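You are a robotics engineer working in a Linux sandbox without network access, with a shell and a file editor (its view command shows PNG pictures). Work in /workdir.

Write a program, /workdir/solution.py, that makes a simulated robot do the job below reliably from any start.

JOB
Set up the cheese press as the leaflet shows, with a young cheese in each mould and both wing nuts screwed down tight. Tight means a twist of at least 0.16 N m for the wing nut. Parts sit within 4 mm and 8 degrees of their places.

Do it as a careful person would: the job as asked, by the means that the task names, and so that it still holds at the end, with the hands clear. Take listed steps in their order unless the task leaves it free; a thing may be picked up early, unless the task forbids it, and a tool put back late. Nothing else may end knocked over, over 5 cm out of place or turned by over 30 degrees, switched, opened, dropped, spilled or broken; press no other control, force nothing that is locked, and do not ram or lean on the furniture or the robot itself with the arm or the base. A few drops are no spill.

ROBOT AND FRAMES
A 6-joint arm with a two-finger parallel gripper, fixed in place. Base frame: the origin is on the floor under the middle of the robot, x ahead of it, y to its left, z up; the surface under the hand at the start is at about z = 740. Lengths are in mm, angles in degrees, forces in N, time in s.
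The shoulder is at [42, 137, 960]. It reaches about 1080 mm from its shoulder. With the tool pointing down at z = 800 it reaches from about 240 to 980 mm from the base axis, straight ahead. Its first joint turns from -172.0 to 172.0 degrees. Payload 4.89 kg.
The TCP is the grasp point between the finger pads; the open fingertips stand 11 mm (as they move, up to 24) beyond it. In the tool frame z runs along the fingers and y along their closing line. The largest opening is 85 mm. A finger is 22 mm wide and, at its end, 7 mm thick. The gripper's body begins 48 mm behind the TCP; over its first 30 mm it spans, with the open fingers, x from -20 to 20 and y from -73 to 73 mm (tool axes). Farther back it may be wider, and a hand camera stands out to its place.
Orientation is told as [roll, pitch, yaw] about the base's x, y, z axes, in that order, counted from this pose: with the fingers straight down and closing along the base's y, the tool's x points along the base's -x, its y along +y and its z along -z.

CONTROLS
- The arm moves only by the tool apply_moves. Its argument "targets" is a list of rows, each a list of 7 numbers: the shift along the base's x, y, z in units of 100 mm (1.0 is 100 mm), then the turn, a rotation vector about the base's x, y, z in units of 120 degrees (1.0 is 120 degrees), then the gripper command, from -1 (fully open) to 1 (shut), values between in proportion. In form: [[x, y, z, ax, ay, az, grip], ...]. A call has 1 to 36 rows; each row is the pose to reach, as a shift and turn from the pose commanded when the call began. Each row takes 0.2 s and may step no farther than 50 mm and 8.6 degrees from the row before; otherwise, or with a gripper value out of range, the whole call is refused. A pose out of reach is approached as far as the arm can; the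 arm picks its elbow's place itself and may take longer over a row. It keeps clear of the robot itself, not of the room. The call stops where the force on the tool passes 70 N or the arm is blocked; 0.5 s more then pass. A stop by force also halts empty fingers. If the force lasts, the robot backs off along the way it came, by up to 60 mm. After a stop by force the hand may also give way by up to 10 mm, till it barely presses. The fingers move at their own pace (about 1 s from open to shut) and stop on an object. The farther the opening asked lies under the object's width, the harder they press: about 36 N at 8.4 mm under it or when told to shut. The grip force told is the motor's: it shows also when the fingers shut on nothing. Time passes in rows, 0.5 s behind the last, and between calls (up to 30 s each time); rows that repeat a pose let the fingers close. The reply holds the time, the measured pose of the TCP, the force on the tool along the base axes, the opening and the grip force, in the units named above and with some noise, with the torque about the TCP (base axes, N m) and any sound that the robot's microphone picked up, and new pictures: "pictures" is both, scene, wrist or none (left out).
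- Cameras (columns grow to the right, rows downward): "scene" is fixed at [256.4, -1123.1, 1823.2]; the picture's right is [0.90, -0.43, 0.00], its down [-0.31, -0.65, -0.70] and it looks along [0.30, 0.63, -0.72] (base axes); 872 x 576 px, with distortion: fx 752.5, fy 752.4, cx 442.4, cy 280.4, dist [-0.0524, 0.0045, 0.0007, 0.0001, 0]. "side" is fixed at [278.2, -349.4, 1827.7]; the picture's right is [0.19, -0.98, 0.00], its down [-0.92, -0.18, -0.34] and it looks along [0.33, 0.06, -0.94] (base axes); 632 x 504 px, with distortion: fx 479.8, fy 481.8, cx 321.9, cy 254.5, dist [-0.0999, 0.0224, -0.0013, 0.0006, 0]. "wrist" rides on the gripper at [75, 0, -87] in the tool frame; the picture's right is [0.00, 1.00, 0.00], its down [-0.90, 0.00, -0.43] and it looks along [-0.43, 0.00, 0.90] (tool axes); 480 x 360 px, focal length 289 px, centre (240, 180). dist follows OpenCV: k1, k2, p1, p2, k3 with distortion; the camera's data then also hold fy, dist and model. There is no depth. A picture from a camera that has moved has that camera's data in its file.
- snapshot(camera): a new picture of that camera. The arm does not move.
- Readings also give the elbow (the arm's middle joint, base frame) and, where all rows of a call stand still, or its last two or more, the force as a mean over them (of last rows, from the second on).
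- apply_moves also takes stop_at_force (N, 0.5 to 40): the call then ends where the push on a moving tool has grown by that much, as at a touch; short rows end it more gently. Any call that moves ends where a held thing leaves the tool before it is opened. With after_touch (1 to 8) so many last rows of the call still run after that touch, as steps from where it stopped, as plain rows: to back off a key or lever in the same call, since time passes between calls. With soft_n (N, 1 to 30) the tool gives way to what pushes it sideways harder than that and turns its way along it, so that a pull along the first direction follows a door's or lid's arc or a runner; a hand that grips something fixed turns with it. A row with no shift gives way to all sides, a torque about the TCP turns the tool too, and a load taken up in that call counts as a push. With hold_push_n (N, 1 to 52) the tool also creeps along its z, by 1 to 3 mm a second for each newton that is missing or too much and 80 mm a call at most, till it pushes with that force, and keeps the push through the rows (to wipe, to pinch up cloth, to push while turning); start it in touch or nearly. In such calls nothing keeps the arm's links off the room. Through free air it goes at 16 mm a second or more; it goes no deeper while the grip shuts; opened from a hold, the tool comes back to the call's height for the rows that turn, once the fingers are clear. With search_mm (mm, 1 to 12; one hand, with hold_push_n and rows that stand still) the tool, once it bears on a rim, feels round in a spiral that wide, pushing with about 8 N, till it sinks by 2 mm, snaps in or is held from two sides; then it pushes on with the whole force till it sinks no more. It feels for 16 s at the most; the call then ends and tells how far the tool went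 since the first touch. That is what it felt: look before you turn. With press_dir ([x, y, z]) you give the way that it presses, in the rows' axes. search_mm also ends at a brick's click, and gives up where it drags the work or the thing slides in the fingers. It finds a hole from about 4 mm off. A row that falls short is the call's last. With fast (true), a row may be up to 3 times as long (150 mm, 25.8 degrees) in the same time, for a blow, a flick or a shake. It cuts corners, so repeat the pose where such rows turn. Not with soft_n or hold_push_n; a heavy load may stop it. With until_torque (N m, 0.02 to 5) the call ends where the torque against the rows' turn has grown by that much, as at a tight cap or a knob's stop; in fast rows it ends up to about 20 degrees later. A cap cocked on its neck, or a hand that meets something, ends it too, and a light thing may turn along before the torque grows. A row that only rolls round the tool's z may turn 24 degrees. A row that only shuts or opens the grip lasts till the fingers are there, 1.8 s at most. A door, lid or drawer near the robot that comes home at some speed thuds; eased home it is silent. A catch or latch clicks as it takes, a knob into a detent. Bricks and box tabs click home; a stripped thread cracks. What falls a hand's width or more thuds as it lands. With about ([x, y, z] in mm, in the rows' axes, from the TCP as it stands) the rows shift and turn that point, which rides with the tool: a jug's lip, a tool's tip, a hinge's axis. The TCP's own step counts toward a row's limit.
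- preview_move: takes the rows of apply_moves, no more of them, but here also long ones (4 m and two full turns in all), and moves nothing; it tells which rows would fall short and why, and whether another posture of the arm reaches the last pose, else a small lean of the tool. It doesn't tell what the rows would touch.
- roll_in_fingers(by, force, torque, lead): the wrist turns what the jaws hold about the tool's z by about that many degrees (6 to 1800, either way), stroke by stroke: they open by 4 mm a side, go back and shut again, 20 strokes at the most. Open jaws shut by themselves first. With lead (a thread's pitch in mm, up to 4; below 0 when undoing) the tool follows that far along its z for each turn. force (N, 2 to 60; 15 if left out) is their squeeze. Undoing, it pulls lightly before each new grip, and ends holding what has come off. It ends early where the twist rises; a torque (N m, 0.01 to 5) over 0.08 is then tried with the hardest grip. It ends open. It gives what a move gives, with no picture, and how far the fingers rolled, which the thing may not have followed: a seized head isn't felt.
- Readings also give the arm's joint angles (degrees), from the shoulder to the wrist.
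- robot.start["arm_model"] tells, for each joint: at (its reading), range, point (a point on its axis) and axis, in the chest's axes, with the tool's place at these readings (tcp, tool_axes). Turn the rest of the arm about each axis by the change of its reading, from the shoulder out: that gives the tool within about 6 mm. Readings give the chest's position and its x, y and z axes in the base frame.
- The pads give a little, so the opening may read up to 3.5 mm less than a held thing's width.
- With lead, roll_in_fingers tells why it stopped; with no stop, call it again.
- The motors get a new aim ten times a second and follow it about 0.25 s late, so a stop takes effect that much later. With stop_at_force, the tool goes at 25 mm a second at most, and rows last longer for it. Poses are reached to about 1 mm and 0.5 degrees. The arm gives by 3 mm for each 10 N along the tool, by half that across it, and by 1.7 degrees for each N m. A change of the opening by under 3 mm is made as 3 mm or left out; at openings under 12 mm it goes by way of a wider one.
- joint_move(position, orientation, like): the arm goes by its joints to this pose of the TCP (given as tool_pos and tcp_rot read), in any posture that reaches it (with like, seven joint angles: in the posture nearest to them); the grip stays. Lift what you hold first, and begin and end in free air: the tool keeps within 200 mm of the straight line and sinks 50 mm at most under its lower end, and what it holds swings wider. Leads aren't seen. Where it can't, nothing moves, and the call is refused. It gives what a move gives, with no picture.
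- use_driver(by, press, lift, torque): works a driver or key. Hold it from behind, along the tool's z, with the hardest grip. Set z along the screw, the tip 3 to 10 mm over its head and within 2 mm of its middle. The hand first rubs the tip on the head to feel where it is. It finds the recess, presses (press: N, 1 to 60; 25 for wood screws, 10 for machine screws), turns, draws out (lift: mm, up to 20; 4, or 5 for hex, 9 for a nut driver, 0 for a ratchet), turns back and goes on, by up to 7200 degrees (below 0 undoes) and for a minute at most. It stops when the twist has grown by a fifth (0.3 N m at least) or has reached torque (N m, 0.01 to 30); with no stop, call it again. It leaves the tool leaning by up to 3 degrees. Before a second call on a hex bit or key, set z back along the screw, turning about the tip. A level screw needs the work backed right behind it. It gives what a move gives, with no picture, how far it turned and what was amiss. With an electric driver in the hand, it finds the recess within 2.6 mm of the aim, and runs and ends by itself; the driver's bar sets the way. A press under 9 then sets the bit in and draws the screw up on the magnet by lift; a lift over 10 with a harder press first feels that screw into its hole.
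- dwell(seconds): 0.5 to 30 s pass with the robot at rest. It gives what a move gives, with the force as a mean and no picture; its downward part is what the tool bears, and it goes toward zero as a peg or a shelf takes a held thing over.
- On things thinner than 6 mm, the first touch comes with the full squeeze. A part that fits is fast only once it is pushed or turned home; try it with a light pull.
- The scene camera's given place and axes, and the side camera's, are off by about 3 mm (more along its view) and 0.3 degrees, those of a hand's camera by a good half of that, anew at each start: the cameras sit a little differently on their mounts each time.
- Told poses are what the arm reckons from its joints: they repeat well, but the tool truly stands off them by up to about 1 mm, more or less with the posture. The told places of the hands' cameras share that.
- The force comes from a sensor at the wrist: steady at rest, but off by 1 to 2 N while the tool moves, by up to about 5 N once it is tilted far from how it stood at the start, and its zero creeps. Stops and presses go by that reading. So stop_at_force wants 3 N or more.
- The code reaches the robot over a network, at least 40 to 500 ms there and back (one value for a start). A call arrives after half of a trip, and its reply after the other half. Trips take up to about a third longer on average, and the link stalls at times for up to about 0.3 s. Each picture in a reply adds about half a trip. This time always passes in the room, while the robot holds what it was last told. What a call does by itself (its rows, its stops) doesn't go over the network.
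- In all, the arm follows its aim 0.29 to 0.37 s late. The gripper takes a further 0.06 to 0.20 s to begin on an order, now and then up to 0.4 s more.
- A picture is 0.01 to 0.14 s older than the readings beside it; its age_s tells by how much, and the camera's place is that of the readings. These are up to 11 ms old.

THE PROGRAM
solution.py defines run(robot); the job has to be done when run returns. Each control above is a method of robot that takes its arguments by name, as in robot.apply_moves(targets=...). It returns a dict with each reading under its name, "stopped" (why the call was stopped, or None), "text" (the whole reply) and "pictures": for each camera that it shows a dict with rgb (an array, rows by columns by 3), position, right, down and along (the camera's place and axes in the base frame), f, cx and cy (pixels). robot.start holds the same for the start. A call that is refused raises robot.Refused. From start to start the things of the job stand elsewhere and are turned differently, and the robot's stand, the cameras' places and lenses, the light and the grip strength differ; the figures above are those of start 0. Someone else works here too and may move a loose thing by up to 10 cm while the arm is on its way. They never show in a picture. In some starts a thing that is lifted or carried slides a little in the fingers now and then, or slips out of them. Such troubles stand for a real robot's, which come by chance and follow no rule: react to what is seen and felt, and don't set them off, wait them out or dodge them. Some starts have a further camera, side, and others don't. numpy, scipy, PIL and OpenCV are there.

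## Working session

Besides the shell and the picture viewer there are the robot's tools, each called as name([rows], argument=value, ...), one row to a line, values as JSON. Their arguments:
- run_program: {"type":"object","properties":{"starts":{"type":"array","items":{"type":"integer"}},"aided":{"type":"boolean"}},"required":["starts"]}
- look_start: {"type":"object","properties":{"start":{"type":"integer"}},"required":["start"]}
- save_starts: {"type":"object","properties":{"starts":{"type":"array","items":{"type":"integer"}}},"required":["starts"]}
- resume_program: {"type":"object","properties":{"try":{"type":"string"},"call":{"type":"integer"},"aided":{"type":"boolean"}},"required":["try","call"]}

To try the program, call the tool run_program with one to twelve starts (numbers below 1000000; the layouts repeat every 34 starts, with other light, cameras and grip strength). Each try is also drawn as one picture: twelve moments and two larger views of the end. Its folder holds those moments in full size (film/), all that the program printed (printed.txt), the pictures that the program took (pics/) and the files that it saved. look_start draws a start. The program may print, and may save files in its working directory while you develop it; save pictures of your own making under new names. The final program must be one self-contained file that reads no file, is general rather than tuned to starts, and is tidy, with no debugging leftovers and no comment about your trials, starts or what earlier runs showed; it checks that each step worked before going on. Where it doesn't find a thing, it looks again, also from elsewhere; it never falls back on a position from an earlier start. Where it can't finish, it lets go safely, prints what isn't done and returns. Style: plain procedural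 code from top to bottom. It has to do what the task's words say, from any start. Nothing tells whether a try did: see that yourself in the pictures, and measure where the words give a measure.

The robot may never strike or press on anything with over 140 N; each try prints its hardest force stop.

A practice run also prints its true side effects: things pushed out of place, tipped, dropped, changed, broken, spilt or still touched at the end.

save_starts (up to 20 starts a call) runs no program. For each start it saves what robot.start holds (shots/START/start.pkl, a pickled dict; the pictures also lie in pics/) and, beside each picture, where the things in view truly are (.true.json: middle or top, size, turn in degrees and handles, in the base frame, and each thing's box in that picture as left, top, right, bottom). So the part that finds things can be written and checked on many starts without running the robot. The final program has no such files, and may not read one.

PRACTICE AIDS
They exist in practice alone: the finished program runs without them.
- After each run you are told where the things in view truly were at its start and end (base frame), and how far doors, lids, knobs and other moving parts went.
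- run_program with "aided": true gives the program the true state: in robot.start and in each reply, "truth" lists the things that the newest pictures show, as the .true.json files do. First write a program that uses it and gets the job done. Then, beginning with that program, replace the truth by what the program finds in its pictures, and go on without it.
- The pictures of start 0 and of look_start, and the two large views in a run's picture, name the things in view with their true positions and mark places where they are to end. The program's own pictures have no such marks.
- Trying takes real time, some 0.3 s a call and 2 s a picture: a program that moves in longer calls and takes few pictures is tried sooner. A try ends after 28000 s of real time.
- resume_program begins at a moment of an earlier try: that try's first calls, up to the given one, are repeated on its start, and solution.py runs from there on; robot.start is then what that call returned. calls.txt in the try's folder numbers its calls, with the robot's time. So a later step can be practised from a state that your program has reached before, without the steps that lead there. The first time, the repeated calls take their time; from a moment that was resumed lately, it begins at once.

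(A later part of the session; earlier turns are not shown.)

```bash
cd /workdir; cat src/a_head.py src/b_models.py src/c_vision.py
```

```text
"""Sets up the cheese press: tray, moulds, cheeses, followers, bar, springs, wing nuts.

The hand camera finds the parts by colour and outline and fits their edges. Every move is
checked against what was seen, and every step is checked by force, grip width and picture.
Lengths are in mm, angles in degrees, forces in N and torques in N m.
"""
from itertools import product
from types import SimpleNamespace as Record

import cv2
import numpy as np
from scipy import ndimage
from scipy.optimize import least_squares
from scipy.spatial import ConvexHull
from scipy.spatial.transform import Rotation

X, Y, Z = np.eye(3)
TOOL_DOWN = np.diag([-1.0, 1.0, -1.0])
OPEN = 85.0

world = Record()


# ---------------------------------------------------------------- small geometry

def turn(axis, degrees):
    return Rotation.from_rotvec(np.multiply(axis, degrees), degrees=True).as_matrix()


def rotvec(R):
    return Rotation.from_matrix(R).as_rotvec(degrees=True)


def length(v):
    return np.linalg.norm(v, axis=-1)


def unit(v):
    return v / np.maximum(length(v), 1e-9)[..., None]


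def heading(v):
    return np.degrees(np.arctan2(v[1], v[0]))


def angle_between(a, b):
    return np.degrees(np.arccos(np.clip(unit(a) @ unit(b), -1, 1)))


def pose(p, R):
    return Record(p=np.array(p, float), R=R)


def shifted(a, shift):
    return pose(a.p + shift, a.R)


def compose(a, b):
    return pose(a.p + a.R @ b.p, a.R @ b.R)


def inverse(a):
    return pose(-a.R.T @ a.p, a.R.T)


def set_pose(thing, a):
    thing.p, thing.R = a.p.copy(), a.R


def hand_turn(yaw, tilt=0.0, lean=0.0):
    """The tool pointing down at this yaw; a positive tilt lowers the camera's side."""
    return turn(Z, yaw) @ turn(Y, -tilt) @ turn(X, lean) @ TOOL_DOWN


def stood_up(R):
    """These axes after the shortest turn that makes their z upright."""
    return turn(unit(np.cross(R[:, 2], Z)), angle_between(R[:, 2], Z)) @ R


# ---------------------------------------------------------------- shapes of the things
# A thing is a set of convex solids. Its origin is the middle of its underside, z is up.

def box(size, bottom=0.0, x=0.0, y=0.0):
    corners = np.array(list(product((-0.5, 0.5), (-0.5, 0.5), (0, 1))))
    return corners * size + [x, y, bottom]


def circle(radius, z, x=0.0):
    a = np.linspace(0, 2 * np.pi, int(np.clip(radius * 2, 24, 48)), endpoint=False)
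    return np.c_[x + radius * np.cos(a), radius * np.sin(a), np.full(len(a), z)]


def lathe(profile, x=0.0):
    rim = circle(profile[0][0], 0) / profile[0][0]
    return np.vstack([rim * radius + [x, 0, z] for radius, z in profile])


def rounded(radius, bottom, top, fillet):
    """An upright cylinder with rounded edges."""
    arc = [(radius - fillet * (1 - np.sin(a)), fillet * (1 - np.cos(a))) for a in np.radians([0, 30, 60, 90])]
    return lathe([(r, bottom + z) for r, z in arc] + [(r, top - z) for r, z in arc])


def prism(outline, thickness):
    return np.array([(x, side * thickness / 2, z) for x, z in outline for side in (-1, 1)])


def make_solid(corners):
    """Corners, face planes, and the face planes with bevels added for telling distances."""
    faces = np.unique(ConvexHull(corners).equations.round(5), axis=0)
    bevels = unit(np.array([d for d in product((-1.0, 0, 1), repeat=3) if any(d)]))
    hull = np.vstack([faces, np.c_[bevels, -(corners @ bevels.T).max(0)]])
    middle = (corners.min(0) + corners.max(0)) / 2
    return Record(corners=corners, faces=faces, hull=hull, middle=middle,
                  radius=length(corners - middle).max())


def edge_samples(corners, spacing):
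    """Points along a solid's edges, each with its direction and its two faces' normals."""
    hull = ConvexHull(corners)
    normals, samples = hull.equations[:, :3], []
    for i, k in product(range(len(normals)), range(3)):
        j = hull.neighbors[i, k]
        if j > i and normals[i] @ normals[j] < 0.9999:
            a, b = corners[np.delete(hull.simplices[i], k)]
            count = max(1, round(length(b - a) / spacing))
            samples += [(a + (b - a) * (n + 0.5) / count, unit(b - a), normals[i], normals[j])
                        for n in range(count)]
    return samples


def make_shape(name, solids, spacing, colour, rests=(0,), yaws=(0,), rims=()):
    """colour: limits of its tone; rests: the tilts at which it can lie; yaws: the turns in
    which to look for it upright; rims: (radius, z, x, facing) of its holes."""
    samples = [s for corners in solids for s in edge_samples(corners, spacing)]
    for radius, z, x, facing in rims:
        samples += [(p, unit(np.cross(Z, p - x * X)), facing * Z, 0 * Z)
                    for p in circle(radius, z, x)]
    corners = np.vstack(solids)
    low, high = corners.min(0), corners.max(0)
    return Record(name=name, solids=[make_solid(c) for c in solids], edges=np.array(samples),
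                  corners=corners, size=high - low, middle=(low + high) / 2,
                  colour=np.array(colour), rests=rests, yaws=yaws, round=len(yaws) == 1)


ROD_X, ROD_TOP, SEAT_X = 116.0, 188.0, 45.0
WING = [(9.5, 3.5), (13.1, 3.6), (21.5, 14), (21.1, 21.8), (14.1, 22.7), (7.7, 13)]
SIDES = (-1, 1)
HALF_TURN = range(0, 180, 15)
WOOD = ((-1.0, 0.27), (-0.04, 0.055), (-0.028, 0.028))
GREY = ((-0.9, 1.0), (-0.21, -0.02), (-0.06, 0.04))

SLATE = make_shape(
    "slate",
    [box((280, 124, 26))]
    + [box((24.7, 6.7, 6.5), 26, a * 62.6, b * 49.6) for a in SIDES for b in SIDES]
    + [box((6.7, 39.5, 6.5), 26, a * 97.7) for a in SIDES]
    + [lathe([(9, 26), (9, 29.4)], a * ROD_X) for a in SIDES]
    + [lathe([(4, 29.4), (4, 186), (3.1, ROD_TOP)], a * ROD_X) for a in SIDES],
    5, ((-1.4, 0.0), (-0.34, -0.13), (-0.08, 0.02)), yaws=HALF_TURN)
LEAFLET = make_shape(
    "leaflet", [prism([(-96.5, 0), (96.5, 0), (49.5, 265)], 420)],
    12, ((0.15, 1.0), (-0.2, 0.03), (-0.06, 0.04)), yaws=range(-45, 46, 15))
TRAY = make_shape(
    "tray",
    [box((180, 84, 4))]
    + [box((186, 3, 19.4), 0, 0, a * 43.5) for a in SIDES]
    + [box((3, 84, 19.4), 0, a * 91.5) for a in SIDES]
    + [lathe([(35, 4), (35, 10.4)], a * SEAT_X) for a in SIDES],
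    5, GREY, yaws=HALF_TURN,
    rims=[(31, 4.2, a * SEAT_X, 1) for a in SIDES])
BAR = make_shape(
    "bar", [box((276, 36, 16))],
    6, ((-1.6, 0.3), (0.17, 0.6), (-0.03, 0.2)), (0, 90), HALF_TURN,
    [(5.1, 8 + b * 8, a * ROD_X, b) for a in SIDES for b in SIDES])
MOULD = make_shape(
    "mould", [lathe([(30.2, 0), (30.2, 70)])],
    4, GREY, (0, 90), rims=[(28.3, 70, 0, 1)])
CHEESE = make_shape(
    "cheese", [rounded(25.9, 0, 40, 3.5)],
    4, ((-0.3, 1.0), (-0.12, 0.2), (-0.13, 0.04)), (0, 90))
FOLLOWER = make_shape(
    "follower", [rounded(26, 0, 12, 1.2), rounded(14, 6, 56, 0.8)],
    4, ((-0.7, 0.8), (0.04, 0.3), (-0.08, 0.02)), (0, 105.3, 180))
SPRING = make_shape(
    "spring", [lathe([(10, 0), (10, 32)])],
    3, GREY, (0, 90), rims=[(4.8, 32, 0, 1), (4.8, 0, 0, -1)])
NUT = make_shape(
    "wing nut",
    [lathe([(9.7, 0), (8, 12.2)])] + [prism(WING, 3.7) * [a, 1, 1] for a in SIDES],
    2, ((-1.4, 0.8), (0.17, 1.1), (-0.35, -0.06)), (90, 0, 180), HALF_TURN,
    [(4.2, 12.2, 0, 1), (4.2, 0, 0, -1)])
SHAPES = [SLATE, LEAFLET, TRAY, BAR, MOULD, FOLLOWER, CHEESE, SPRING, NUT]


def fingertip(width):
    """How far the fingertips stand beyond the TCP at this opening."""
    return np.interp(width, [0, 19, 36, 44, 55, 70.6, 85.3], [24.3, 24.6, 23.2, 22.2, 20.5, 16.6, 11.3])


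def finger_corners(width):
    """The fingers and their links as convex solids in the tool frame, a little too large."""
    y, z = width / 2, fingertip(width)
    finger = [(y - 1, z + 1), (y + 8, z + 1), (y + 12, z - 10), (y + 15, z - 45), (y - 1, z - 45)]
    link = [(y - 1, z - 42), (y + 31, z - 42), (y + 35, z - 52), (73, -80), (4, -80)]
    return [prism(outline, thickness)[:, [1, 0, 2]] * [1, side, 1]
            for outline, thickness in ((finger, 24), (link, 34)) for side in SIDES]


def make_part(shape, spot, R):
    """A thing at rest on the table with its middle over the spot."""
    p = np.array([spot[0], spot[1], 0.0]) - R @ shape.middle
    p[2] = world.table - (shape.corners @ R[2]).min()
    return Record(shape=shape, p=p, R=R, known=True, placed=False)


def middle(part):
    return part.p + part.R @ part.shape.middle


def upright(part):
    return part.R[2, 2] > 0.95


def others(part=None):
    """The things whose places are known, but for this one."""
    return [other for other in world.parts if other.known and other is not part]


# ---------------------------------------------------------------- seeing

def make_view(picture, tool, width):
    """A picture from the hand camera with the tool's pose, and masks of what the fingers
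    (past_fingers) and the held thing (clear) leave in sight."""
    rgb = np.asarray(picture["rgb"], np.float32)
    view = Record(rgb=rgb, tool=tool, f=picture["f"], tone=None,
                  centre=np.array([picture["cx"], picture["cy"]]) - 0.5)
    view.past_fingers = 1 - paint(view, [tool.p + c @ tool.R.T for c in finger_corners(width)])
    load = paint(view, solid_corners([world.held] if world.held else []))
    view.clear = view.past_fingers * (1 - cv2.dilate(load, np.ones((5, 5))))
    return view


def camera(view):
    return compose(view.tool, world.mount)


def project(view, points, eye=None):
    eye = eye or camera(view)
    local = (points - eye.p) @ eye.R
    return view.centre + view.f * local[..., :2] / np.maximum(local[..., 2:], 1.0)


def sample(image, uv, how=cv2.INTER_LINEAR):
    uv = np.clip(uv, -1e4, 1e4).astype(np.float32)
    return cv2.remap(image, uv[..., 0], uv[..., 1], how)


def fill(size, point_sets):
    """A mask of the convex hulls of some sets of pixel places."""
    mask = np.zeros(size, np.uint8)
    for points in point_sets:
        outline = cv2.convexHull(np.round(np.clip(points, -2e4, 2e4) * 8).astype(np.int32))
        cv2.fillConvexPoly(mask, outline, 1, shift=3)
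    return mask.astype(np.float32)


def paint(view, corner_sets):
    return fill(view.rgb.shape[:2], [project(view, corners) for corners in corner_sets])


def solid_corners(parts):
    return [part.p + solid.corners @ part.R.T for part in parts for solid in part.shape.solids]


def within(tones, limits):
    """1 where a tone lies within the limits, 0 where it does not, with soft borders."""
    low, high = np.transpose(limits)
    depth = np.minimum(tones - low, high - tones) / [0.15, 0.025, 0.015]
    return np.clip(depth.min(2) + 0.5, 0, 1).astype(np.float32)


def tone(view):
    """Brightness, yellowness and redness of each pixel, as logarithms relative to the table
    round about it. Sheen and shade count as table where no sharp edge sets them off."""
    if view.tone is None:
        red, green, blue = np.log(cv2.GaussianBlur(view.rgb, (0, 0), 0.8) + 12).transpose(2, 0, 1)
        raw = np.dstack([green, green - blue, red - green + 0.55 * (blue - green)])
        pixels = raw[view.clear > 0][::11]
        view.wood = np.median(pixels, axis=0) if world.wood is None else world.wood
        for spread in (0.08, 0.05, 0.03, 0.03):
            near = length((pixels - view.wood) / [10, 1, 1]) < spread
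            if near.sum() > 300:
                view.wood = np.median(pixels[near], axis=0)
        raw -= view.wood
        soft = cv2.GaussianBlur(raw * np.float32([1, 2, 2]), (0, 0), 1)
        slope = length(np.dstack(np.gradient(soft, axis=(0, 1))))
        steep = slope > np.clip(3.5 * np.median(slope[view.clear > 0]), 0.03, 0.06)
        patches, count = ndimage.label(~ndimage.binary_dilation(steep) & (view.clear > 0))
        woody = ndimage.mean(within(raw, WOOD), patches, np.arange(count + 1)) > 0.6
        weight = (woody[patches] & (patches > 0))[2::4, 2::4, None].astype(np.float32)
        total = cv2.GaussianBlur(np.dstack([raw[2::4, 2::4] * weight, weight]), (0, 0), 5)
        view.tone = raw - cv2.resize(total[..., :3] / (total[..., 3:] + 0.02), raw.shape[1::-1])
        view.tone[..., 1] += np.interp(view.tone[..., 0], [-0.7, -0.1, 0.15, 0.5], [-0.035, -0.012, 0.01, 0.08])
    return view.tone


def table_colour(views):
    for view in views:
        tone(view)
        view.tone = None
    return np.median([view.wood for view in views], axis=0)


def level_grid(centre, cells, cell):
    """Points of a square, level grid; rows run along x and columns along y."""
    steps = np.arange(-cells, cells + 1) * cell
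    return centre + steps[:, None, None] * X + steps[None, :, None] * Y


def hidden(points, eye, parts):
    """Which points lie behind some solid as seen from the eye."""
    blocked = np.zeros(len(points), bool)
    for part in parts:
        local, origin = (points - part.p) @ part.R, (eye - part.p) @ part.R
        rays = origin - local
        for solid in part.shape.solids:
            near = length(np.cross(solid.middle - local, unit(rays))) < solid.radius
            if near.any():
                height = local[near] @ solid.faces[:, :3].T + solid.faces[:, 3] + 0.3
                rate = rays[near] @ solid.faces[:, :3].T
                crossing = -height / np.where(abs(rate) < 1e-9, 1e-9, rate)
                enter = np.where(rate < 0, crossing, 0).max(1, initial=0)
                leave = np.where(rate >= 0, crossing, 1).min(1, initial=1)
                blocked[near] |= enter < leave
    return blocked


def visible_edges(part, view):
    """Edge points that should show: in the part's frame, as pixels, and their normals there."""
    eye = camera(view)
    points, along, face_a, face_b = part.shape.edges.transpose(1, 0, 2)
    rays = (eye.p - part.p) @ part.R - points
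    front_a, front_b = (rays * face_a).sum(1) > 0, (rays * face_b).sum(1) > 0
    sharp = (face_a * face_b).sum(1) < 0.7
    shown = (front_a != front_b) | (sharp & front_a)
    points, along = points[shown], along[shown]
    placed = part.p + points @ part.R.T
    uv = project(view, placed, eye)
    normals = unit(project(view, placed + 0.1 * along @ part.R.T, eye) - uv)[:, ::-1] * [1, -1]
    mask = view.past_fingers if part is world.held else view.clear
    keep = sample(mask, uv[:, None] + normals[:, None] * [[-2], [2]]).min(1) > 0.99
    keep[keep] = ~hidden(placed[keep], eye.p, others(part) + [part])
    return points[keep], uv[keep], normals[keep]


def nearest_edges(view, uv, normals, reach):
    """For each point, the offset along its normal to a strong edge near it, and if there is one."""
    steps = np.arange(-reach - 1, reach + 1.01, 0.5)
    line = uv[:, None] + steps[:, None] * normals[:, None]
    sideways = normals[:, None, ::-1] * [1, -1]
    profile = sum(sample(view.rgb, line + k * sideways, cv2.INTER_CUBIC) for k in (-1, 0, 1)) / 3
    slope = length(profile[:, 2:] - profile[:, :-2])
    before, peak, after = slope[:, :-2], slope[:, 1:-1], slope[:, 2:]
    score = peak * (peak >= before) * (peak >= after) * np.exp(-0.7 * (steps[2:-2] / reach) ** 2)
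    best = np.arange(len(uv)), score.argmax(1)
    bend = np.minimum(before[best] - 2 * peak[best] + after[best], -1e-6)
    offset = steps[2:-2][best[1]] + np.clip(0.25 * (before[best] - after[best]) / bend, -0.25, 0.25)
    return offset, score[best] > 12


def edge_matches(part, views, reach):
    matches = []
    for view in views:
        points, uv, normals = visible_edges(part, view)
        if len(points):
            offset, found = nearest_edges(view, uv, normals, reach)
            matches.append(Record(view=view, points=points, normals=normals, offset=offset,
                                  found=found, target=uv + normals * offset[:, None]))
    return matches


def support(part, views, unseen=0.0):
    """The share of the part's edges that the pictures bear out; unseen if they hardly show it."""
    hits = [m.found & (abs(m.offset) < 1.1) for m in edge_matches(part, views, 2)]
    return (sum(h.sum() for h in hits) + 10 * unseen) / (sum(map(len, hits)) + 10)


def fit(part, views, leeway, axes=np.eye(3), reaches=(5, 3, 2, 1.5), mount_leeway=(0,) * 6):
    """Moves the part onto its edges in the pictures and returns their support. leeway is the
    doubt about its shift along and turn about the axes; mount_leeway that about the camera."""
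    leeway = np.array([*leeway, *mount_leeway], float)
    free = leeway > 0
    first, pivot, mount = pose(part.p, part.R), middle(part), world.mount

    def apply(values):
        change = np.zeros(12)
        change[free] = values * leeway[free]
        spin = turn(axes @ change[3:6], 1)
        part.p, part.R = pivot + axes @ change[:3] + spin @ (first.p - pivot), spin @ first.R
        world.mount = compose(mount, pose(change[6:9], turn(change[9:], 1)))

    def misfit(values, matches, scale):
        apply(values)
        gaps = [((project(m.view, part.p + m.points @ part.R.T) - m.target) * m.normals).sum(1)[m.found]
                for m in matches]
        return np.concatenate([np.sign(g) * scale * np.sqrt(np.log1p((g / scale) ** 2)) for g in gaps] + [1.5 * values])

    values = np.zeros(free.sum())
    for reach in reaches:
        matches = edge_matches(part, views, reach)
        values = least_squares(misfit, values, args=(matches, reach / 3), xtol=1e-4, ftol=1e-4, max_nfev=12).x
        apply(values)
    return support(part, views)


def fit_on_table(part, views, doubt=4.0, reaches=(5, 3, 2, 1.5)):
    spin = 0 if part.shape.round and abs(part.R[2, 2]) > 0.9 else 8
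    return fit(part, views, (doubt, doubt, 0, 0, 0, spin), reaches=reaches)


def outline_match(shape, spot, tilt, layers):
    """The rest pose near a spot whose outline best parts the shape's colour from the table."""
    cell = max(1.5, length(shape.size) / 70)
    inner, slack = int(0.62 * length(shape.size) / cell) + 6, int(6 + 0.2 * length(shape.size) / cell)
    grid = level_grid(spot, inner + slack, cell)
    warped = [(camera(view).p, cv2.split(sample(maps, project(view, grid)))) for view, maps in layers]
    warped.sort(key=lambda w: -w[1][2][2 * slack:-2 * slack, 2 * slack:-2 * slack].mean() / length(w[0] - spot))

    def rate(yaw):
        part = make_part(shape, spot, turn(Z, yaw) @ turn(X, tilt))
        sums = np.zeros((4, 2 * slack + 1, 2 * slack + 1))
        for eye, (own, wood, shown) in warped[:4]:
            flat = [eye + (c - eye) * (spot[2] - eye[2]) / (c[:, 2:] - eye[2]) for c in solid_corners([part])]
            inside = fill((2 * inner + 1,) * 2, [(f - spot)[:, 1::-1] / cell + inner for f in flat])
            around = cv2.dilate(inside, np.ones((9, 9))) - inside
            for total, image, mask in zip(sums, (own - wood, shown) * 2, (inside, inside, around, around)):
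                total += cv2.matchTemplate(image, mask, cv2.TM_CCORR) / max(mask.sum(), 1)
        score = (sums[0] / (sums[1] + 0.15) - sums[2] / (sums[3] + 0.15)) / 2
        part.p[:2] += (np.array(np.unravel_index(score.argmax(), score.shape)) - slack) * cell
        return Record(score=score.max(), part=part, yaw=yaw)

    yaws = np.arange(0, 360, 15) if tilt % 180 else shape.yaws
    best = max(map(rate, yaws), key=lambda r: r.score)
    for step in (7, 3.5, 1.5) if len(yaws) > 1 else ():
        best = max([best, rate(best.yaw - step), rate(best.yaw + step)], key=lambda r: r.score)
    best.settled = abs(middle(best.part) - spot)[:2].max() < 0.5 * slack * cell
    return best


def detect(shape, views, centre, radius, tilts, count=1):
    """Up to count things of this shape on the table, among what known things do not explain."""
    layers = []
    for view in views:
        unexplained = view.clear * (1 - cv2.dilate(paint(view, solid_corners(others())), np.ones((3, 3))))
        wood = within(tone(view), WOOD)
        maps = np.dstack([within(tone(view), shape.colour) * (1 - wood), wood, np.ones_like(wood)])
        layers.append((view, maps * unexplained[..., None]))
    level = world.table + min(shape.size[2] / 2, 25)
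    grid = level_grid(np.array([*centre[:2], level]), int(radius / 4), 4)
    total = sum(sample(maps, project(view, grid)) for view, maps in layers)
    own, wood = (total[..., k] / (total[..., 2] + 0.3) for k in (0, 1))
    blur = np.sqrt(shape.size[0] * shape.size[1]) / 14
    heat = (ndimage.gaussian_filter(own, blur) - ndimage.gaussian_filter(own, 3 * blur)) \
        * np.minimum(1, 2 * ndimage.gaussian_filter(wood, 3 * blur))
    peaks = np.argwhere((heat == ndimage.maximum_filter(heat, int(4 * blur) + 3)) & (heat > 0.03))
    rated = []
    for peak, tilt in product(sorted(map(tuple, peaks), key=lambda peak: -heat[peak])[:count + 4], tilts):
        match = outline_match(shape, grid[peak], tilt, layers)
        for _ in range(2):
            if match.score > 0.2 and not match.settled:
                match = outline_match(shape, np.array([*middle(match.part)[:2], level]), tilt, layers)
        if match.score > 0.43:
            match.edges = fit_on_table(match.part, views, 4 + blur / 2, (4 + blur // 2, 4, 3, 2, 1.5))
            rated.append(match)
    found = []
    for match in sorted(rated, key=lambda r: -r.score * r.edges ** 2):
        if match.edges > 0.55 and all(length(middle(match.part) - middle(f)) > shape.size[1] for f in found):
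            found.append(match.part)
    return found[:count]
```

```bash
cd /workdir; cat src/d_arm.py src/e_grips.py
```

```text
# ---------------------------------------------------------------- the arm and its room
# A stance is the TCP's place followed by three wrist angles in radians: the dip of the
# wrist's middle link and the last two joints. Straight lines between stances are paths.

UPPER_ARM, FOREARM, WRIST_ASIDE, WRIST_LINK, WRIST_TO_TCP = 425.0, 392.0, 134.0, 100.0, 242.0


def stance(tool):
    along = tool.R[:, 2]
    wrist = tool.p - WRIST_TO_TCP * along - world.shoulder
    swing = np.arctan2(wrist[1], wrist[0]) - np.arcsin(min(1, WRIST_ASIDE / length(wrist[:2])))
    out = np.array([np.cos(swing), np.sin(swing), 0])
    aside = np.cross(Z, out)
    link = unit(np.cross(along, aside))
    return np.array([*tool.p, np.arctan2(-link[2], link @ out), np.arccos(along @ aside),
                     np.arctan2(-tool.R[:, 0] @ np.cross(along, link), -tool.R[:, 0] @ link)])


def arm_at(stances):
    """For each stance: the tool's axes, the elbow's bend, if it is reached, and the arm as balls."""
    p = stances[:, :3] - world.shoulder
    dip, sway, roll = stances[:, 3:].T[..., None]
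    offset = (WRIST_ASIDE + WRIST_TO_TCP * np.cos(sway[:, 0])) / length(p[:, :2])
    swing = np.arctan2(p[:, 1], p[:, 0]) - np.arcsin(np.clip(offset, -1, 1))
    out = np.c_[np.cos(swing), np.sin(swing), 0 * swing]
    aside = np.cross(Z, out)
    link = np.cos(dip) * out - np.sin(dip) * Z
    along = np.cos(sway) * aside - np.sin(sway) * (np.cos(dip) * Z + np.sin(dip) * out)
    across = -np.cos(roll) * link - np.sin(roll) * np.cross(along, link)
    wrist = p - WRIST_TO_TCP * along
    end = wrist - WRIST_LINK * link - WRIST_ASIDE * aside
    cosine = (length(end) ** 2 - UPPER_ARM ** 2 - FOREARM ** 2) / (2 * UPPER_ARM * FOREARM)
    bend = np.arccos(np.clip(cosine, -1, 1))
    lean = np.arctan2((end * out).sum(1), end[:, 2]) \
        - np.arctan2(FOREARM * np.sin(bend), UPPER_ARM + FOREARM * np.cos(bend))
    elbow = UPPER_ARM * (np.sin(lean)[:, None] * out + np.cos(lean)[:, None] * Z)
    balls = ([(elbow + k * aside, 60) for k in (25, 85, 145)]
             + [(elbow + k * (end - elbow) + 7 * aside, 41) for k in np.linspace(0.1, 0.94, 15)]
             + [(end + k * aside, 42) for k in np.linspace(-13, 127, 7)]
             + [(wrist - k * link, 42) for k in np.linspace(-10, 110, 6)]
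             + [(wrist + k * along, 42) for k in np.linspace(-20, 115, 7)])
    bend = np.degrees(bend)
    reached = (bend > 6) & (bend < 150) & (abs(roll[:, 0]) < np.radians(173)) & (abs(sway[:, 0] - np.pi / 2) < 1.1)
    return Record(R=np.stack([across, np.cross(along, across), along], axis=2), bend=bend, reached=reached,
                  balls=np.stack([b[0] for b in balls], axis=1) + world.shoulder, radii=[b[1] for b in balls])


def hand_balls(width):
    """The gripper and its camera as rows of x, y, z and radius in the tool frame."""
    y, z = width / 2, fingertip(width)
    finger = ([(x, y + 4, z - k, 4.5) for x in (-7, 0, 7) for k in (4, 12, 22, 32)]
              + [(x, y + 6.5, z - k, 5.5) for x in (-4, 4) for k in (13, 22, 31, 40)]
              + [(x, y + k, z - 53, 10) for x in (-5, 5) for k in (10, 24)]
              + [(0, y / 2 + 36, -58, 17), (0, 50, -80, 20), (0, 22, -66, 21)])
    body = [(0, 0, -98, 43), (0, 0, -125, 44), (79, 0, -98, 29), (50, 0, -118, 26)]
    return np.vstack([body, finger, np.multiply(finger, [1, -1, 1, 1])])


def load_balls(part, grasp):
    steps = [np.linspace(-size / 2 + 3, size / 2 - 3, int(size / 12) + 2) for size in part.shape.size]
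    points = grasp.p + (part.shape.middle + np.array(list(product(*steps)))) @ grasp.R.T
    if part.shape.round:
        points = points[length(((points - grasp.p) @ grasp.R)[:, :2]) < part.shape.size[0] / 2]
    return np.c_[points, np.full(len(points), 5)]


def distance_to(parts, points, limit):
    """How far each point is from the nearest of the parts, up to a limit."""
    distances = np.full(points.shape[:-1], float(limit))
    for part in parts:
        local = (points - part.p) @ part.R
        close = (abs(local - part.shape.middle) - part.shape.size / 2).max(-1) < limit
        for solid in part.shape.solids if close.any() else ():
            outside = (local[close] @ solid.hull[:, :3].T + solid.hull[:, 3]).max(1)
            distances[close] = np.minimum(distances[close], outside)
    return distances


def clearance(stances, balls, parts):
    """For each stance, the gap (up to 30) between robot and room; -99 if it is out of reach."""
    arm = arm_at(stances)
    hand = stances[:, None, :3] + balls[:, :3] @ arm.R.transpose(0, 2, 1)
    centres = np.concatenate([arm.balls, hand], axis=1)
    radii = np.r_[arm.radii, balls[:, 3]]
    above_table = centres[..., 2] - world.table + np.where(radii < 8, 15, 0)
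    room = np.minimum(above_table, world.wall - centres[..., 0])
    gaps = np.minimum(room, distance_to(parts, centres, 90)) - radii
    return np.where(arm.reached, np.minimum(gaps.min(1), 30), -99)


def raised(start, height):
    """The stance lifted to a height, and drawn in as far as the arm's reach asks."""
    if start[2] >= height:
        return start
    inward = unit((world.shoulder - start[:3]) * [1, 1, 0])
    tries = np.array([[*(start[:2] + k * inward[:2]), height, *start[3:]] for k in range(0, 400, 4)])
    return tries[np.argmax(arm_at(tries).bend > min(22, arm_at(start[None]).bend[0]))]


def leg(a, b):
    """Stances from a to b, one for each row, gathering and losing speed gently."""
    fine = a + np.linspace(0, 1, 9)[:, None] * (b - a)
    R = arm_at(fine).R
    rows = 8 * max(length(b[:3] - a[:3]) / 8 / 46, length(rotvec(R[1:] @ R[:-1].transpose(0, 2, 1))).max() / 8)
    count = int(np.ceil(rows)) + 2 if rows > 1 else 2
    speeds = np.minimum(1, np.minimum(np.arange(1, count + 1), np.arange(count, 0, -1)) / 3)
    return a + (np.cumsum(speeds) / speeds.sum())[:, None] * (b - a)


def plan_path(start, goal, balls, parts):
    """The corners of a low way up, across and down that keeps well clear, or None."""
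    a, b = stance(start), stance(goal)
    lowest = 0 if length(goal.p - start.p) < 90 else 150
    best, least = None, np.inf
    for height in world.table + np.array([lowest, 180, 210, 240, 270, 300, 340, 390, 440]):
        corners = [a, raised(a, height), raised(b, height), b]
        path = np.vstack([np.linspace(c, d, 2 + int(length((d - c) * [1, 1, 1, 240, 240, 140]) / 10))
                          for c, d in zip(corners, corners[1:])])
        gaps = clearance(path, balls, parts)
        gone = np.r_[0, np.cumsum(length(np.diff(path[:, :3], axis=0)))]
        wanted = np.minimum(np.minimum(gaps[0] + 0.15 * gone, gaps[-1] + 0.15 * (gone[-1] - gone)), 20)
        lack = (wanted - gaps).max()
        if gaps[-1] > 0 and gaps.min() > min(gaps[0], gaps[-1], 10) - 2.5 and lack < least - 2:
            best, least = corners, lack
        if least < 2:
            break
    return best


# ---------------------------------------------------------------- choosing grips and places
# For each shape: how deep between the fingers it is held, how much wider they open, how far
# they are told to shut, and its holds as (point, closing direction, width, cost).

GRIPS = {
    "tray": (6.5, 17, 0, [((0, side * 44.3, 13), Y, 3, 0) for side in SIDES]),
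    "mould": (13, 14, 55, [((0, 0, 58 + up), None, 60.4, up) for up in (0, 4)]),
    "cheese": (8.5, 14, 48.8, [((0, 0, 32.5), None, 51, 0)]),
    "follower": (10, 16, 0, [((0, 0, 46 + up), None, 28, up) for up in (0, 4)]),
    "bar": (6, 9, 0, [((0, 0, 9), Y, 36, 0), ((0, 0, 8), Z, 16, 0)]
            + [((side * x, 0, 9), Y, 36, x / 3) for side in SIDES for x in (40, 80, 120)]),
    "spring": (9, 14, 14, [((0, 0, 23 + up), None, 20, up) for up in (0, 4)]),
    "wing nut": (8, 12, 0, [((0, 0, 17.7), X, 44, 0), ((0, 0, 9), Z, 19, 25)]),
}
HOVER = 65.0


def grips(part, tilts, leans=(0,), yaw_step=10):
    """The ways to take the part with the tool at these tilts and the fingers about level."""
    depth, extra, shut, holds = GRIPS[part.shape.name]
    for point, direction, width, cost in holds:
        if direction is not None:
            closing = part.R @ direction
            yaws = heading(closing) + np.array([-90, 90]) if abs(closing[2]) < 0.5 else []
        elif abs(part.R[2, 2]) < 0.9:
            yaws = heading(part.R[:, 2]) + np.array([0, 180])
        else:
            yaws = heading(part.p - world.shoulder) + np.arange(0, 360, yaw_step)
        spot = part.p + part.R @ point
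        for yaw, tilt, lean in product(yaws, tilts, leans):
            R, sine = hand_turn(yaw, tilt, lean), np.sin(np.radians(tilt))
            beyond = fingertip(width) - (depth if abs(tilt) < 40 else min(depth, 7))
            p = spot - R @ [6 * sine * (spot[2] < world.table + 20), 0, beyond]
            lowest = p[2] + R[2, 2] * fingertip(width) - 11 * abs(sine) - abs(R[2, 1]) * (width + extra + 14) / 2
            p[2] += max(0, world.table + 2 - lowest)
            yield Record(tool=pose(p, R), point=np.array(point), width=width, opening=width + extra,
                         shut=shut, cost=cost + 0.4 * abs(tilt) + 3 * abs(lean), tilt=tilt)


def pose_costs(tools, balls, parts):
    """What speaks against coming straight down to each pose; infinite where it cannot be done."""
    stances = np.array([stance(tool) for tool in tools])
    gaps, bends = np.full(len(tools), 30.0), np.full(len(tools), 180.0)
    for height in (0, HOVER, HOVER / 2):
        lifted = stances + [0, 0, height, 0, 0, 0]
        arm = arm_at(lifted)
        gaps[~arm.reached], bends = 0, np.minimum(bends, arm.bend)
        hopeful = gaps > 0.5
        gaps[hopeful] = np.minimum(gaps[hopeful], clearance(lifted[hopeful], balls, parts))
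    costs = 150 / (abs(gaps) + 2) + 0.6 * np.maximum(0, 35 - bends) + 2 * abs(stances[:, 5] - stance(world.aim)[5])
    return np.where(gaps > 0.5, costs, np.inf)


def best_grip(part, options, limit=np.inf):
    options = list(options)
    costs = np.array([grip.cost for grip in options], float)
    for opening in {grip.opening for grip in options}:
        group = [k for k, grip in enumerate(options) if grip.opening == opening]
        costs[group] += pose_costs([options[k].tool for k in group], hand_balls(opening), others(part))
    return options[costs.argmin()] if (costs < limit).any() else None


def plain_grip(part):
    """The grip from straight above with which an upright part goes onto the press."""
    return best_grip(part, (g for g in grips(part, [0]) if g.cost == 0 and upright(part)), 55)


def quarter_turned(part, grip):
    """The part's axes after the wrist has stood it up, or laid it down if it is on its head."""
    if part.R[2, 2] < -0.9:
        return turn(grip.tool.R[:, 1], 90 * np.sign(grip.tilt)) @ part.R
    return stood_up(part.R)


def righting_grip(part):
    """A grip from which the wrist can stand the part up, with the camera clear of the table."""
    options = []
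    for grip in grips(part, (-60, -55, 30, 35)):
        after = quarter_turned(part, grip) @ part.R.T @ grip.tool.R
        if abs(after[2, 1]) < 0.4 and -62 < np.degrees(np.arctan2(-after[2, 0], -after[2, 2])) < 37:
            options.append(grip)
    return best_grip(part, options, 27 + min((grip.cost for grip in options), default=0))


def next_grip(part):
    return plain_grip(part) if upright(part) else righting_grip(part)


def fetching_grip(part):
    """Any grip that reaches the part, be it far away or hemmed in."""
    if part.shape.round and upright(part):
        return best_grip(part, grips(part, [*range(-70, -40, 2), *range(-40, 37, 5)], yaw_step=2))
    return best_grip(part, grips(part, range(-64, 37, 4), leans=(0, -5, 5, -10, 10)))


def free_place(part, R):
    """Where to set the held part down, turned like R but for its yaw, so that it is easy to
    take again: a pose on the stretch of table over which the parts were found."""
    spots = level_grid(world.slate.p + 20 * Z, 20, 25).reshape(-1, 3)
    spots = spots[(spots[:, :2] @ world.area[:, :2].T + world.area[:, 2]).max(1) < -15]
    room = distance_to(others(part), spots, 110)
    far = np.maximum(0, abs(length((spots - world.shoulder)[:, :2]) - 570) - 130)
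    ranking = 0.06 * length(spots - part.p) + 0.3 * far - room
    balls = np.vstack([hand_balls(world.grip.opening), load_balls(part, world.grasp) + [0, 0, 0, 2.5]])
    for limit, spot in product((22, 45), spots[np.argsort(ranking)[:60]]):
        places = [make_part(part.shape, spot, turn(Z, yaw) @ R) for yaw in range(0, 360, 15)]
        costs = pose_costs([compose(place, inverse(world.grasp)) for place in places], balls, others(part))
        for k in np.argsort(costs)[:4]:
            if costs[k] < limit and next_grip(places[k]):
                return places[k]
    raise RuntimeError(f"no free place for the {part.shape.name}")
```

```bash
cd /workdir; cat src/f_moves.py src/g_stock.py
```

```text
# ---------------------------------------------------------------- moving and looking
# world.aim is the pose last commanded, world.tool the pose last measured.

def note(reading):
    """Keeps what the robot tells. What it holds rides along."""
    world.reading, world.width = reading, reading["opening"]
    R = Rotation.from_euler("xyz", reading["tcp_rot"], degrees=True).as_matrix()
    world.tool = pose(reading["tool_pos"], R @ TOOL_DOWN)
    if world.held:
        set_pose(world.held, compose(world.tool, world.grasp))


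def send(steps, **options):
    """One call, its rows given as (shift, turn) from the aim. True if it ran to its end."""
    grip = 1 - 2 * min(world.opening, OPEN) / OPEN
    note(world.robot.apply_moves(
        targets=[[*map(float, (*shift / 100, *spin / 120, grip))] for shift, spin in steps], **options))
    shift, spin = steps[-1]
    world.aim = pose(world.aim.p + shift, turn(spin, 1) @ world.aim.R)
    if world.reading["stopped"] or "hold_push_n" in options:
        world.aim = world.tool
    return not world.reading["stopped"]


def follow(poses, **options):
    """Runs the tool through the poses, a row for each. True if nothing stopped it."""
    while poses:
        steps = [(a.p - world.aim.p, rotvec(a.R @ world.aim.R.T)) for a in poses[:36]]
        count = next((k for k, (_, spin) in enumerate(steps) if length(spin) > 168), len(steps))
        if not send(steps[:count], **options):
            return False
        poses = poses[count:]
    return True


def set_grip(opening):
    world.opening = opening
    send([(0 * Z, 0 * Z)] * 2)


def holds():
    return world.reading["finger_force"] > 1.5 and -min(4, world.grip.width / 2) < world.width - world.grip.width < 4


def check_load():
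    if world.held and not holds():
        lost, world.held = world.held, None
        lost.known, world.focus = False, middle(lost)
        raise RuntimeError(f"the {lost.shape.name} has left the fingers")


def go_by(corners):
    stances = np.vstack([np.vstack([leg(a, b), b]) for a, b in zip(corners, corners[1:]) if a is not b])
    arrived = follow([pose(s[:3], R) for s, R in zip(stances, arm_at(stances).R)])
    check_load()
    if not arrived:
        raise RuntimeError(f"the arm was held up ({world.reading['stopped']})")


def rise(height=HOVER):
    """Straight up, as far as the arm reaches."""
    tries = stance(world.aim) + np.linspace(height, 0, 12)[:, None] * [0, 0, 1, 0, 0, 0]
    go_by([tries[-1], tries[arm_at(tries).reached.argmax()]])


def find_way(goal):
    balls = hand_balls(max(world.width, world.opening))
    if world.held:
        balls = np.vstack([balls, load_balls(world.held, world.grasp)])
    return plan_path(world.aim, goal, balls, others(world.held))


def travel(goal):
    corners = find_way(goal)
    if corners is None:
        raise RuntimeError("no free way for the arm")
    go_by(corners)
    drift = rotvec(world.tool.R @ world.aim.R.T)
    world.aim = pose(world.aim.p + 0.3 * (world.tool.p - world.aim.p), turn(drift, 0.3) @ world.aim.R)


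def lower(point, marks, force=4):
    """Straight down to the point, slowly near the marked heights, till the first touch.
    Returns how far above the point it ended."""
    heights = [world.aim.p[2]] * 2
    while heights[-1] > point[2]:
        near = any(abs(heights[-1] - mark - 2) < 6 for mark in marks)
        heights.append(max(point[2], heights[-1] - (1.4 if near else 4.8)))
    follow([pose([*point[:2], z], world.aim.R) for z in heights], stop_at_force=force)
    check_load()
    return world.tool.p[2] - point[2]


def look():
    return make_view(world.robot.snapshot(camera="wrist")["pictures"]["wrist"], world.tool, world.width)


def look_from(point, yaws, distance):
    """Pictures of the point from about these sides, as far as the arm can get there."""
    views = []
    for yaw in yaws:
        for swivel, tilt, farther in product((0, -25, 25), (0, 15, 30), (0, 50, 110)):
            R = hand_turn(yaw + swivel, tilt)
            sight = turn(Y, 5) @ world.mount.R[:, 2]
            tool = pose(point - R @ (world.mount.p + (distance + farther) * sight), R)
            if np.isfinite(pose_costs([tool], hand_balls(OPEN), others(world.held))[0]) and find_way(tool):
                travel(tool)
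                views.append(look())
                break
    return views


def look_around(point, spread, distance):
    """Pictures of the point from the robot's side and from left and right, the nearest first."""
    swivels = np.array([-spread, 0, spread]) * (1 if stance(world.aim)[5] > 0 else -1)
    return look_from(point, heading(point - world.shoulder) + swivels, distance)


# ---------------------------------------------------------------- finding the things

def overview(spots, swivel=0):
    """Pictures from high above these places on the table."""
    views = []
    for spot in spots:
        reach = np.array([*spot, world.table + 390]) - world.shoulder
        reach[:2] *= min(1, 785 / length(reach[:2]))
        travel(pose(world.shoulder + reach, hand_turn(swivel)))
        views.append(look())
    return views


def survey(swivel):
    """Pictures of the whole table, in two rows about the press."""
    centre = world.slate.p[1] if world.slate.known else world.aim.p[1] / 2
    spots = [(420, -290), (420, 0), (420, 290), (680, 270), (680, 0), (680, -270)]
    return overview([(x - abs(swivel), centre + y) for x, y in spots], swivel)


def missing():
    return [part for part in world.parts if not part.known]


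def move_press(before):
    """What sits on the slate goes where the slate has gone."""
    if world.slate.R[:, 0] @ before.R[:, 0] < 0:
        world.slate.R = world.slate.R @ turn(Z, 180)
    for part in world.parts:
        if part.placed:
            set_pose(part, compose(world.slate, compose(inverse(before), part)))


def take_stock(views, centre, radius, toppled):
    """Forgets the things that the pictures contradict and looks for all that are missing."""
    before = pose(world.slate.p, world.slate.R)
    for part in others(world.held):
        if not part.placed and part.shape is not LEAFLET and support(part, views, unseen=1) < 0.5:
            part.known = fit_on_table(part, views) > 0.55
    for shape in SHAPES:
        wanted = [part for part in missing() if part.shape is shape]
        tilts = shape.rests if toppled else shape.rests[:1]
        for part, found in zip(wanted, detect(shape, views, centre, radius, tilts, len(wanted)) if wanted else ()):
            set_pose(part, found)
            part.known = True
    move_press(before)


def search_table(views=()):
    """Surveys the table, again from other sides while something is missing. The leaflet is
    only in the way, so the job can do without it."""
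    for swivel in (0, 30, -30):
        views = list(views[-6:]) + survey(swivel)
        if world.wood is None:
            world.wood = table_colour(views)
        for toppled in (False, True):
            if missing():
                take_stock(views, np.array([700, world.aim.p[1] + 270]), 800, toppled)
        if not missing():
            break
    names = [part.shape.name for part in missing() if part.shape is not LEAFLET]
    if names:
        raise RuntimeError("not found: " + ", ".join(names))
    return views


def find_everything():
    """Finds the slate, then the parts about it, and notes how far the table reaches at least."""
    glance = overview([(400, world.aim.p[1] / 2)])
    for found in detect(SLATE, glance, np.array([700, world.aim.p[1]]), 600, [0]):
        set_pose(world.slate, found)
        world.slate.known = True
    search_table()
    corners = np.vstack(solid_corners(others()))
    world.wall = corners[:, 0].max() + 25
    world.area = ConvexHull([part.p[:2] for part in others() if part.shape is not LEAFLET]).equations


def feel_height():
    """Touches the slate between its rods, which tells the height of the table."""
    point = world.slate.p + (26 + fingertip(0)) * Z
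    tools = [pose(point + HOVER * Z, hand_turn(heading(world.slate.R[:, 0]) + side * 90)) for side in SIDES]
    world.opening = 0
    travel(tools[pose_costs(tools, hand_balls(0), others()).argmin()])
    if fit_on_table(world.slate, [look()]) < 0.5:
        raise RuntimeError("the slate is not where it was")
    change = lower(point - 12 * Z, [point[2]]) - 12
    touched = world.reading["stopped"]
    rise()
    if not touched:
        raise RuntimeError("the slate was not felt")
    world.table += change
    for part in world.parts:
        part.p[2] += change


def gauge_rods():
    """Measures the rods from several sides, and with them how the camera sits on the hand."""
    slate, before = world.slate, pose(world.slate.p, world.slate.R)
    world.opening, world.focus = OPEN, slate.p
    tips = [slate.p + slate.R @ [side * ROD_X, 0, ROD_TOP - 25] for side in SIDES]
    views = [view for tip in tips for view in look_around(tip, 100, 195)]
    slate.R, slate.p[2] = stood_up(slate.R), world.table
    fit_on_table(slate, views)
    if fit(slate, views, (2, 2, 0, 0.15, 0.15, 1), mount_leeway=(1.5, 1.5, 1.5, 0.3, 0.3, 0.3)) < 0.5:
        raise RuntimeError("the slate is not where it was")
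    move_press(before)
```

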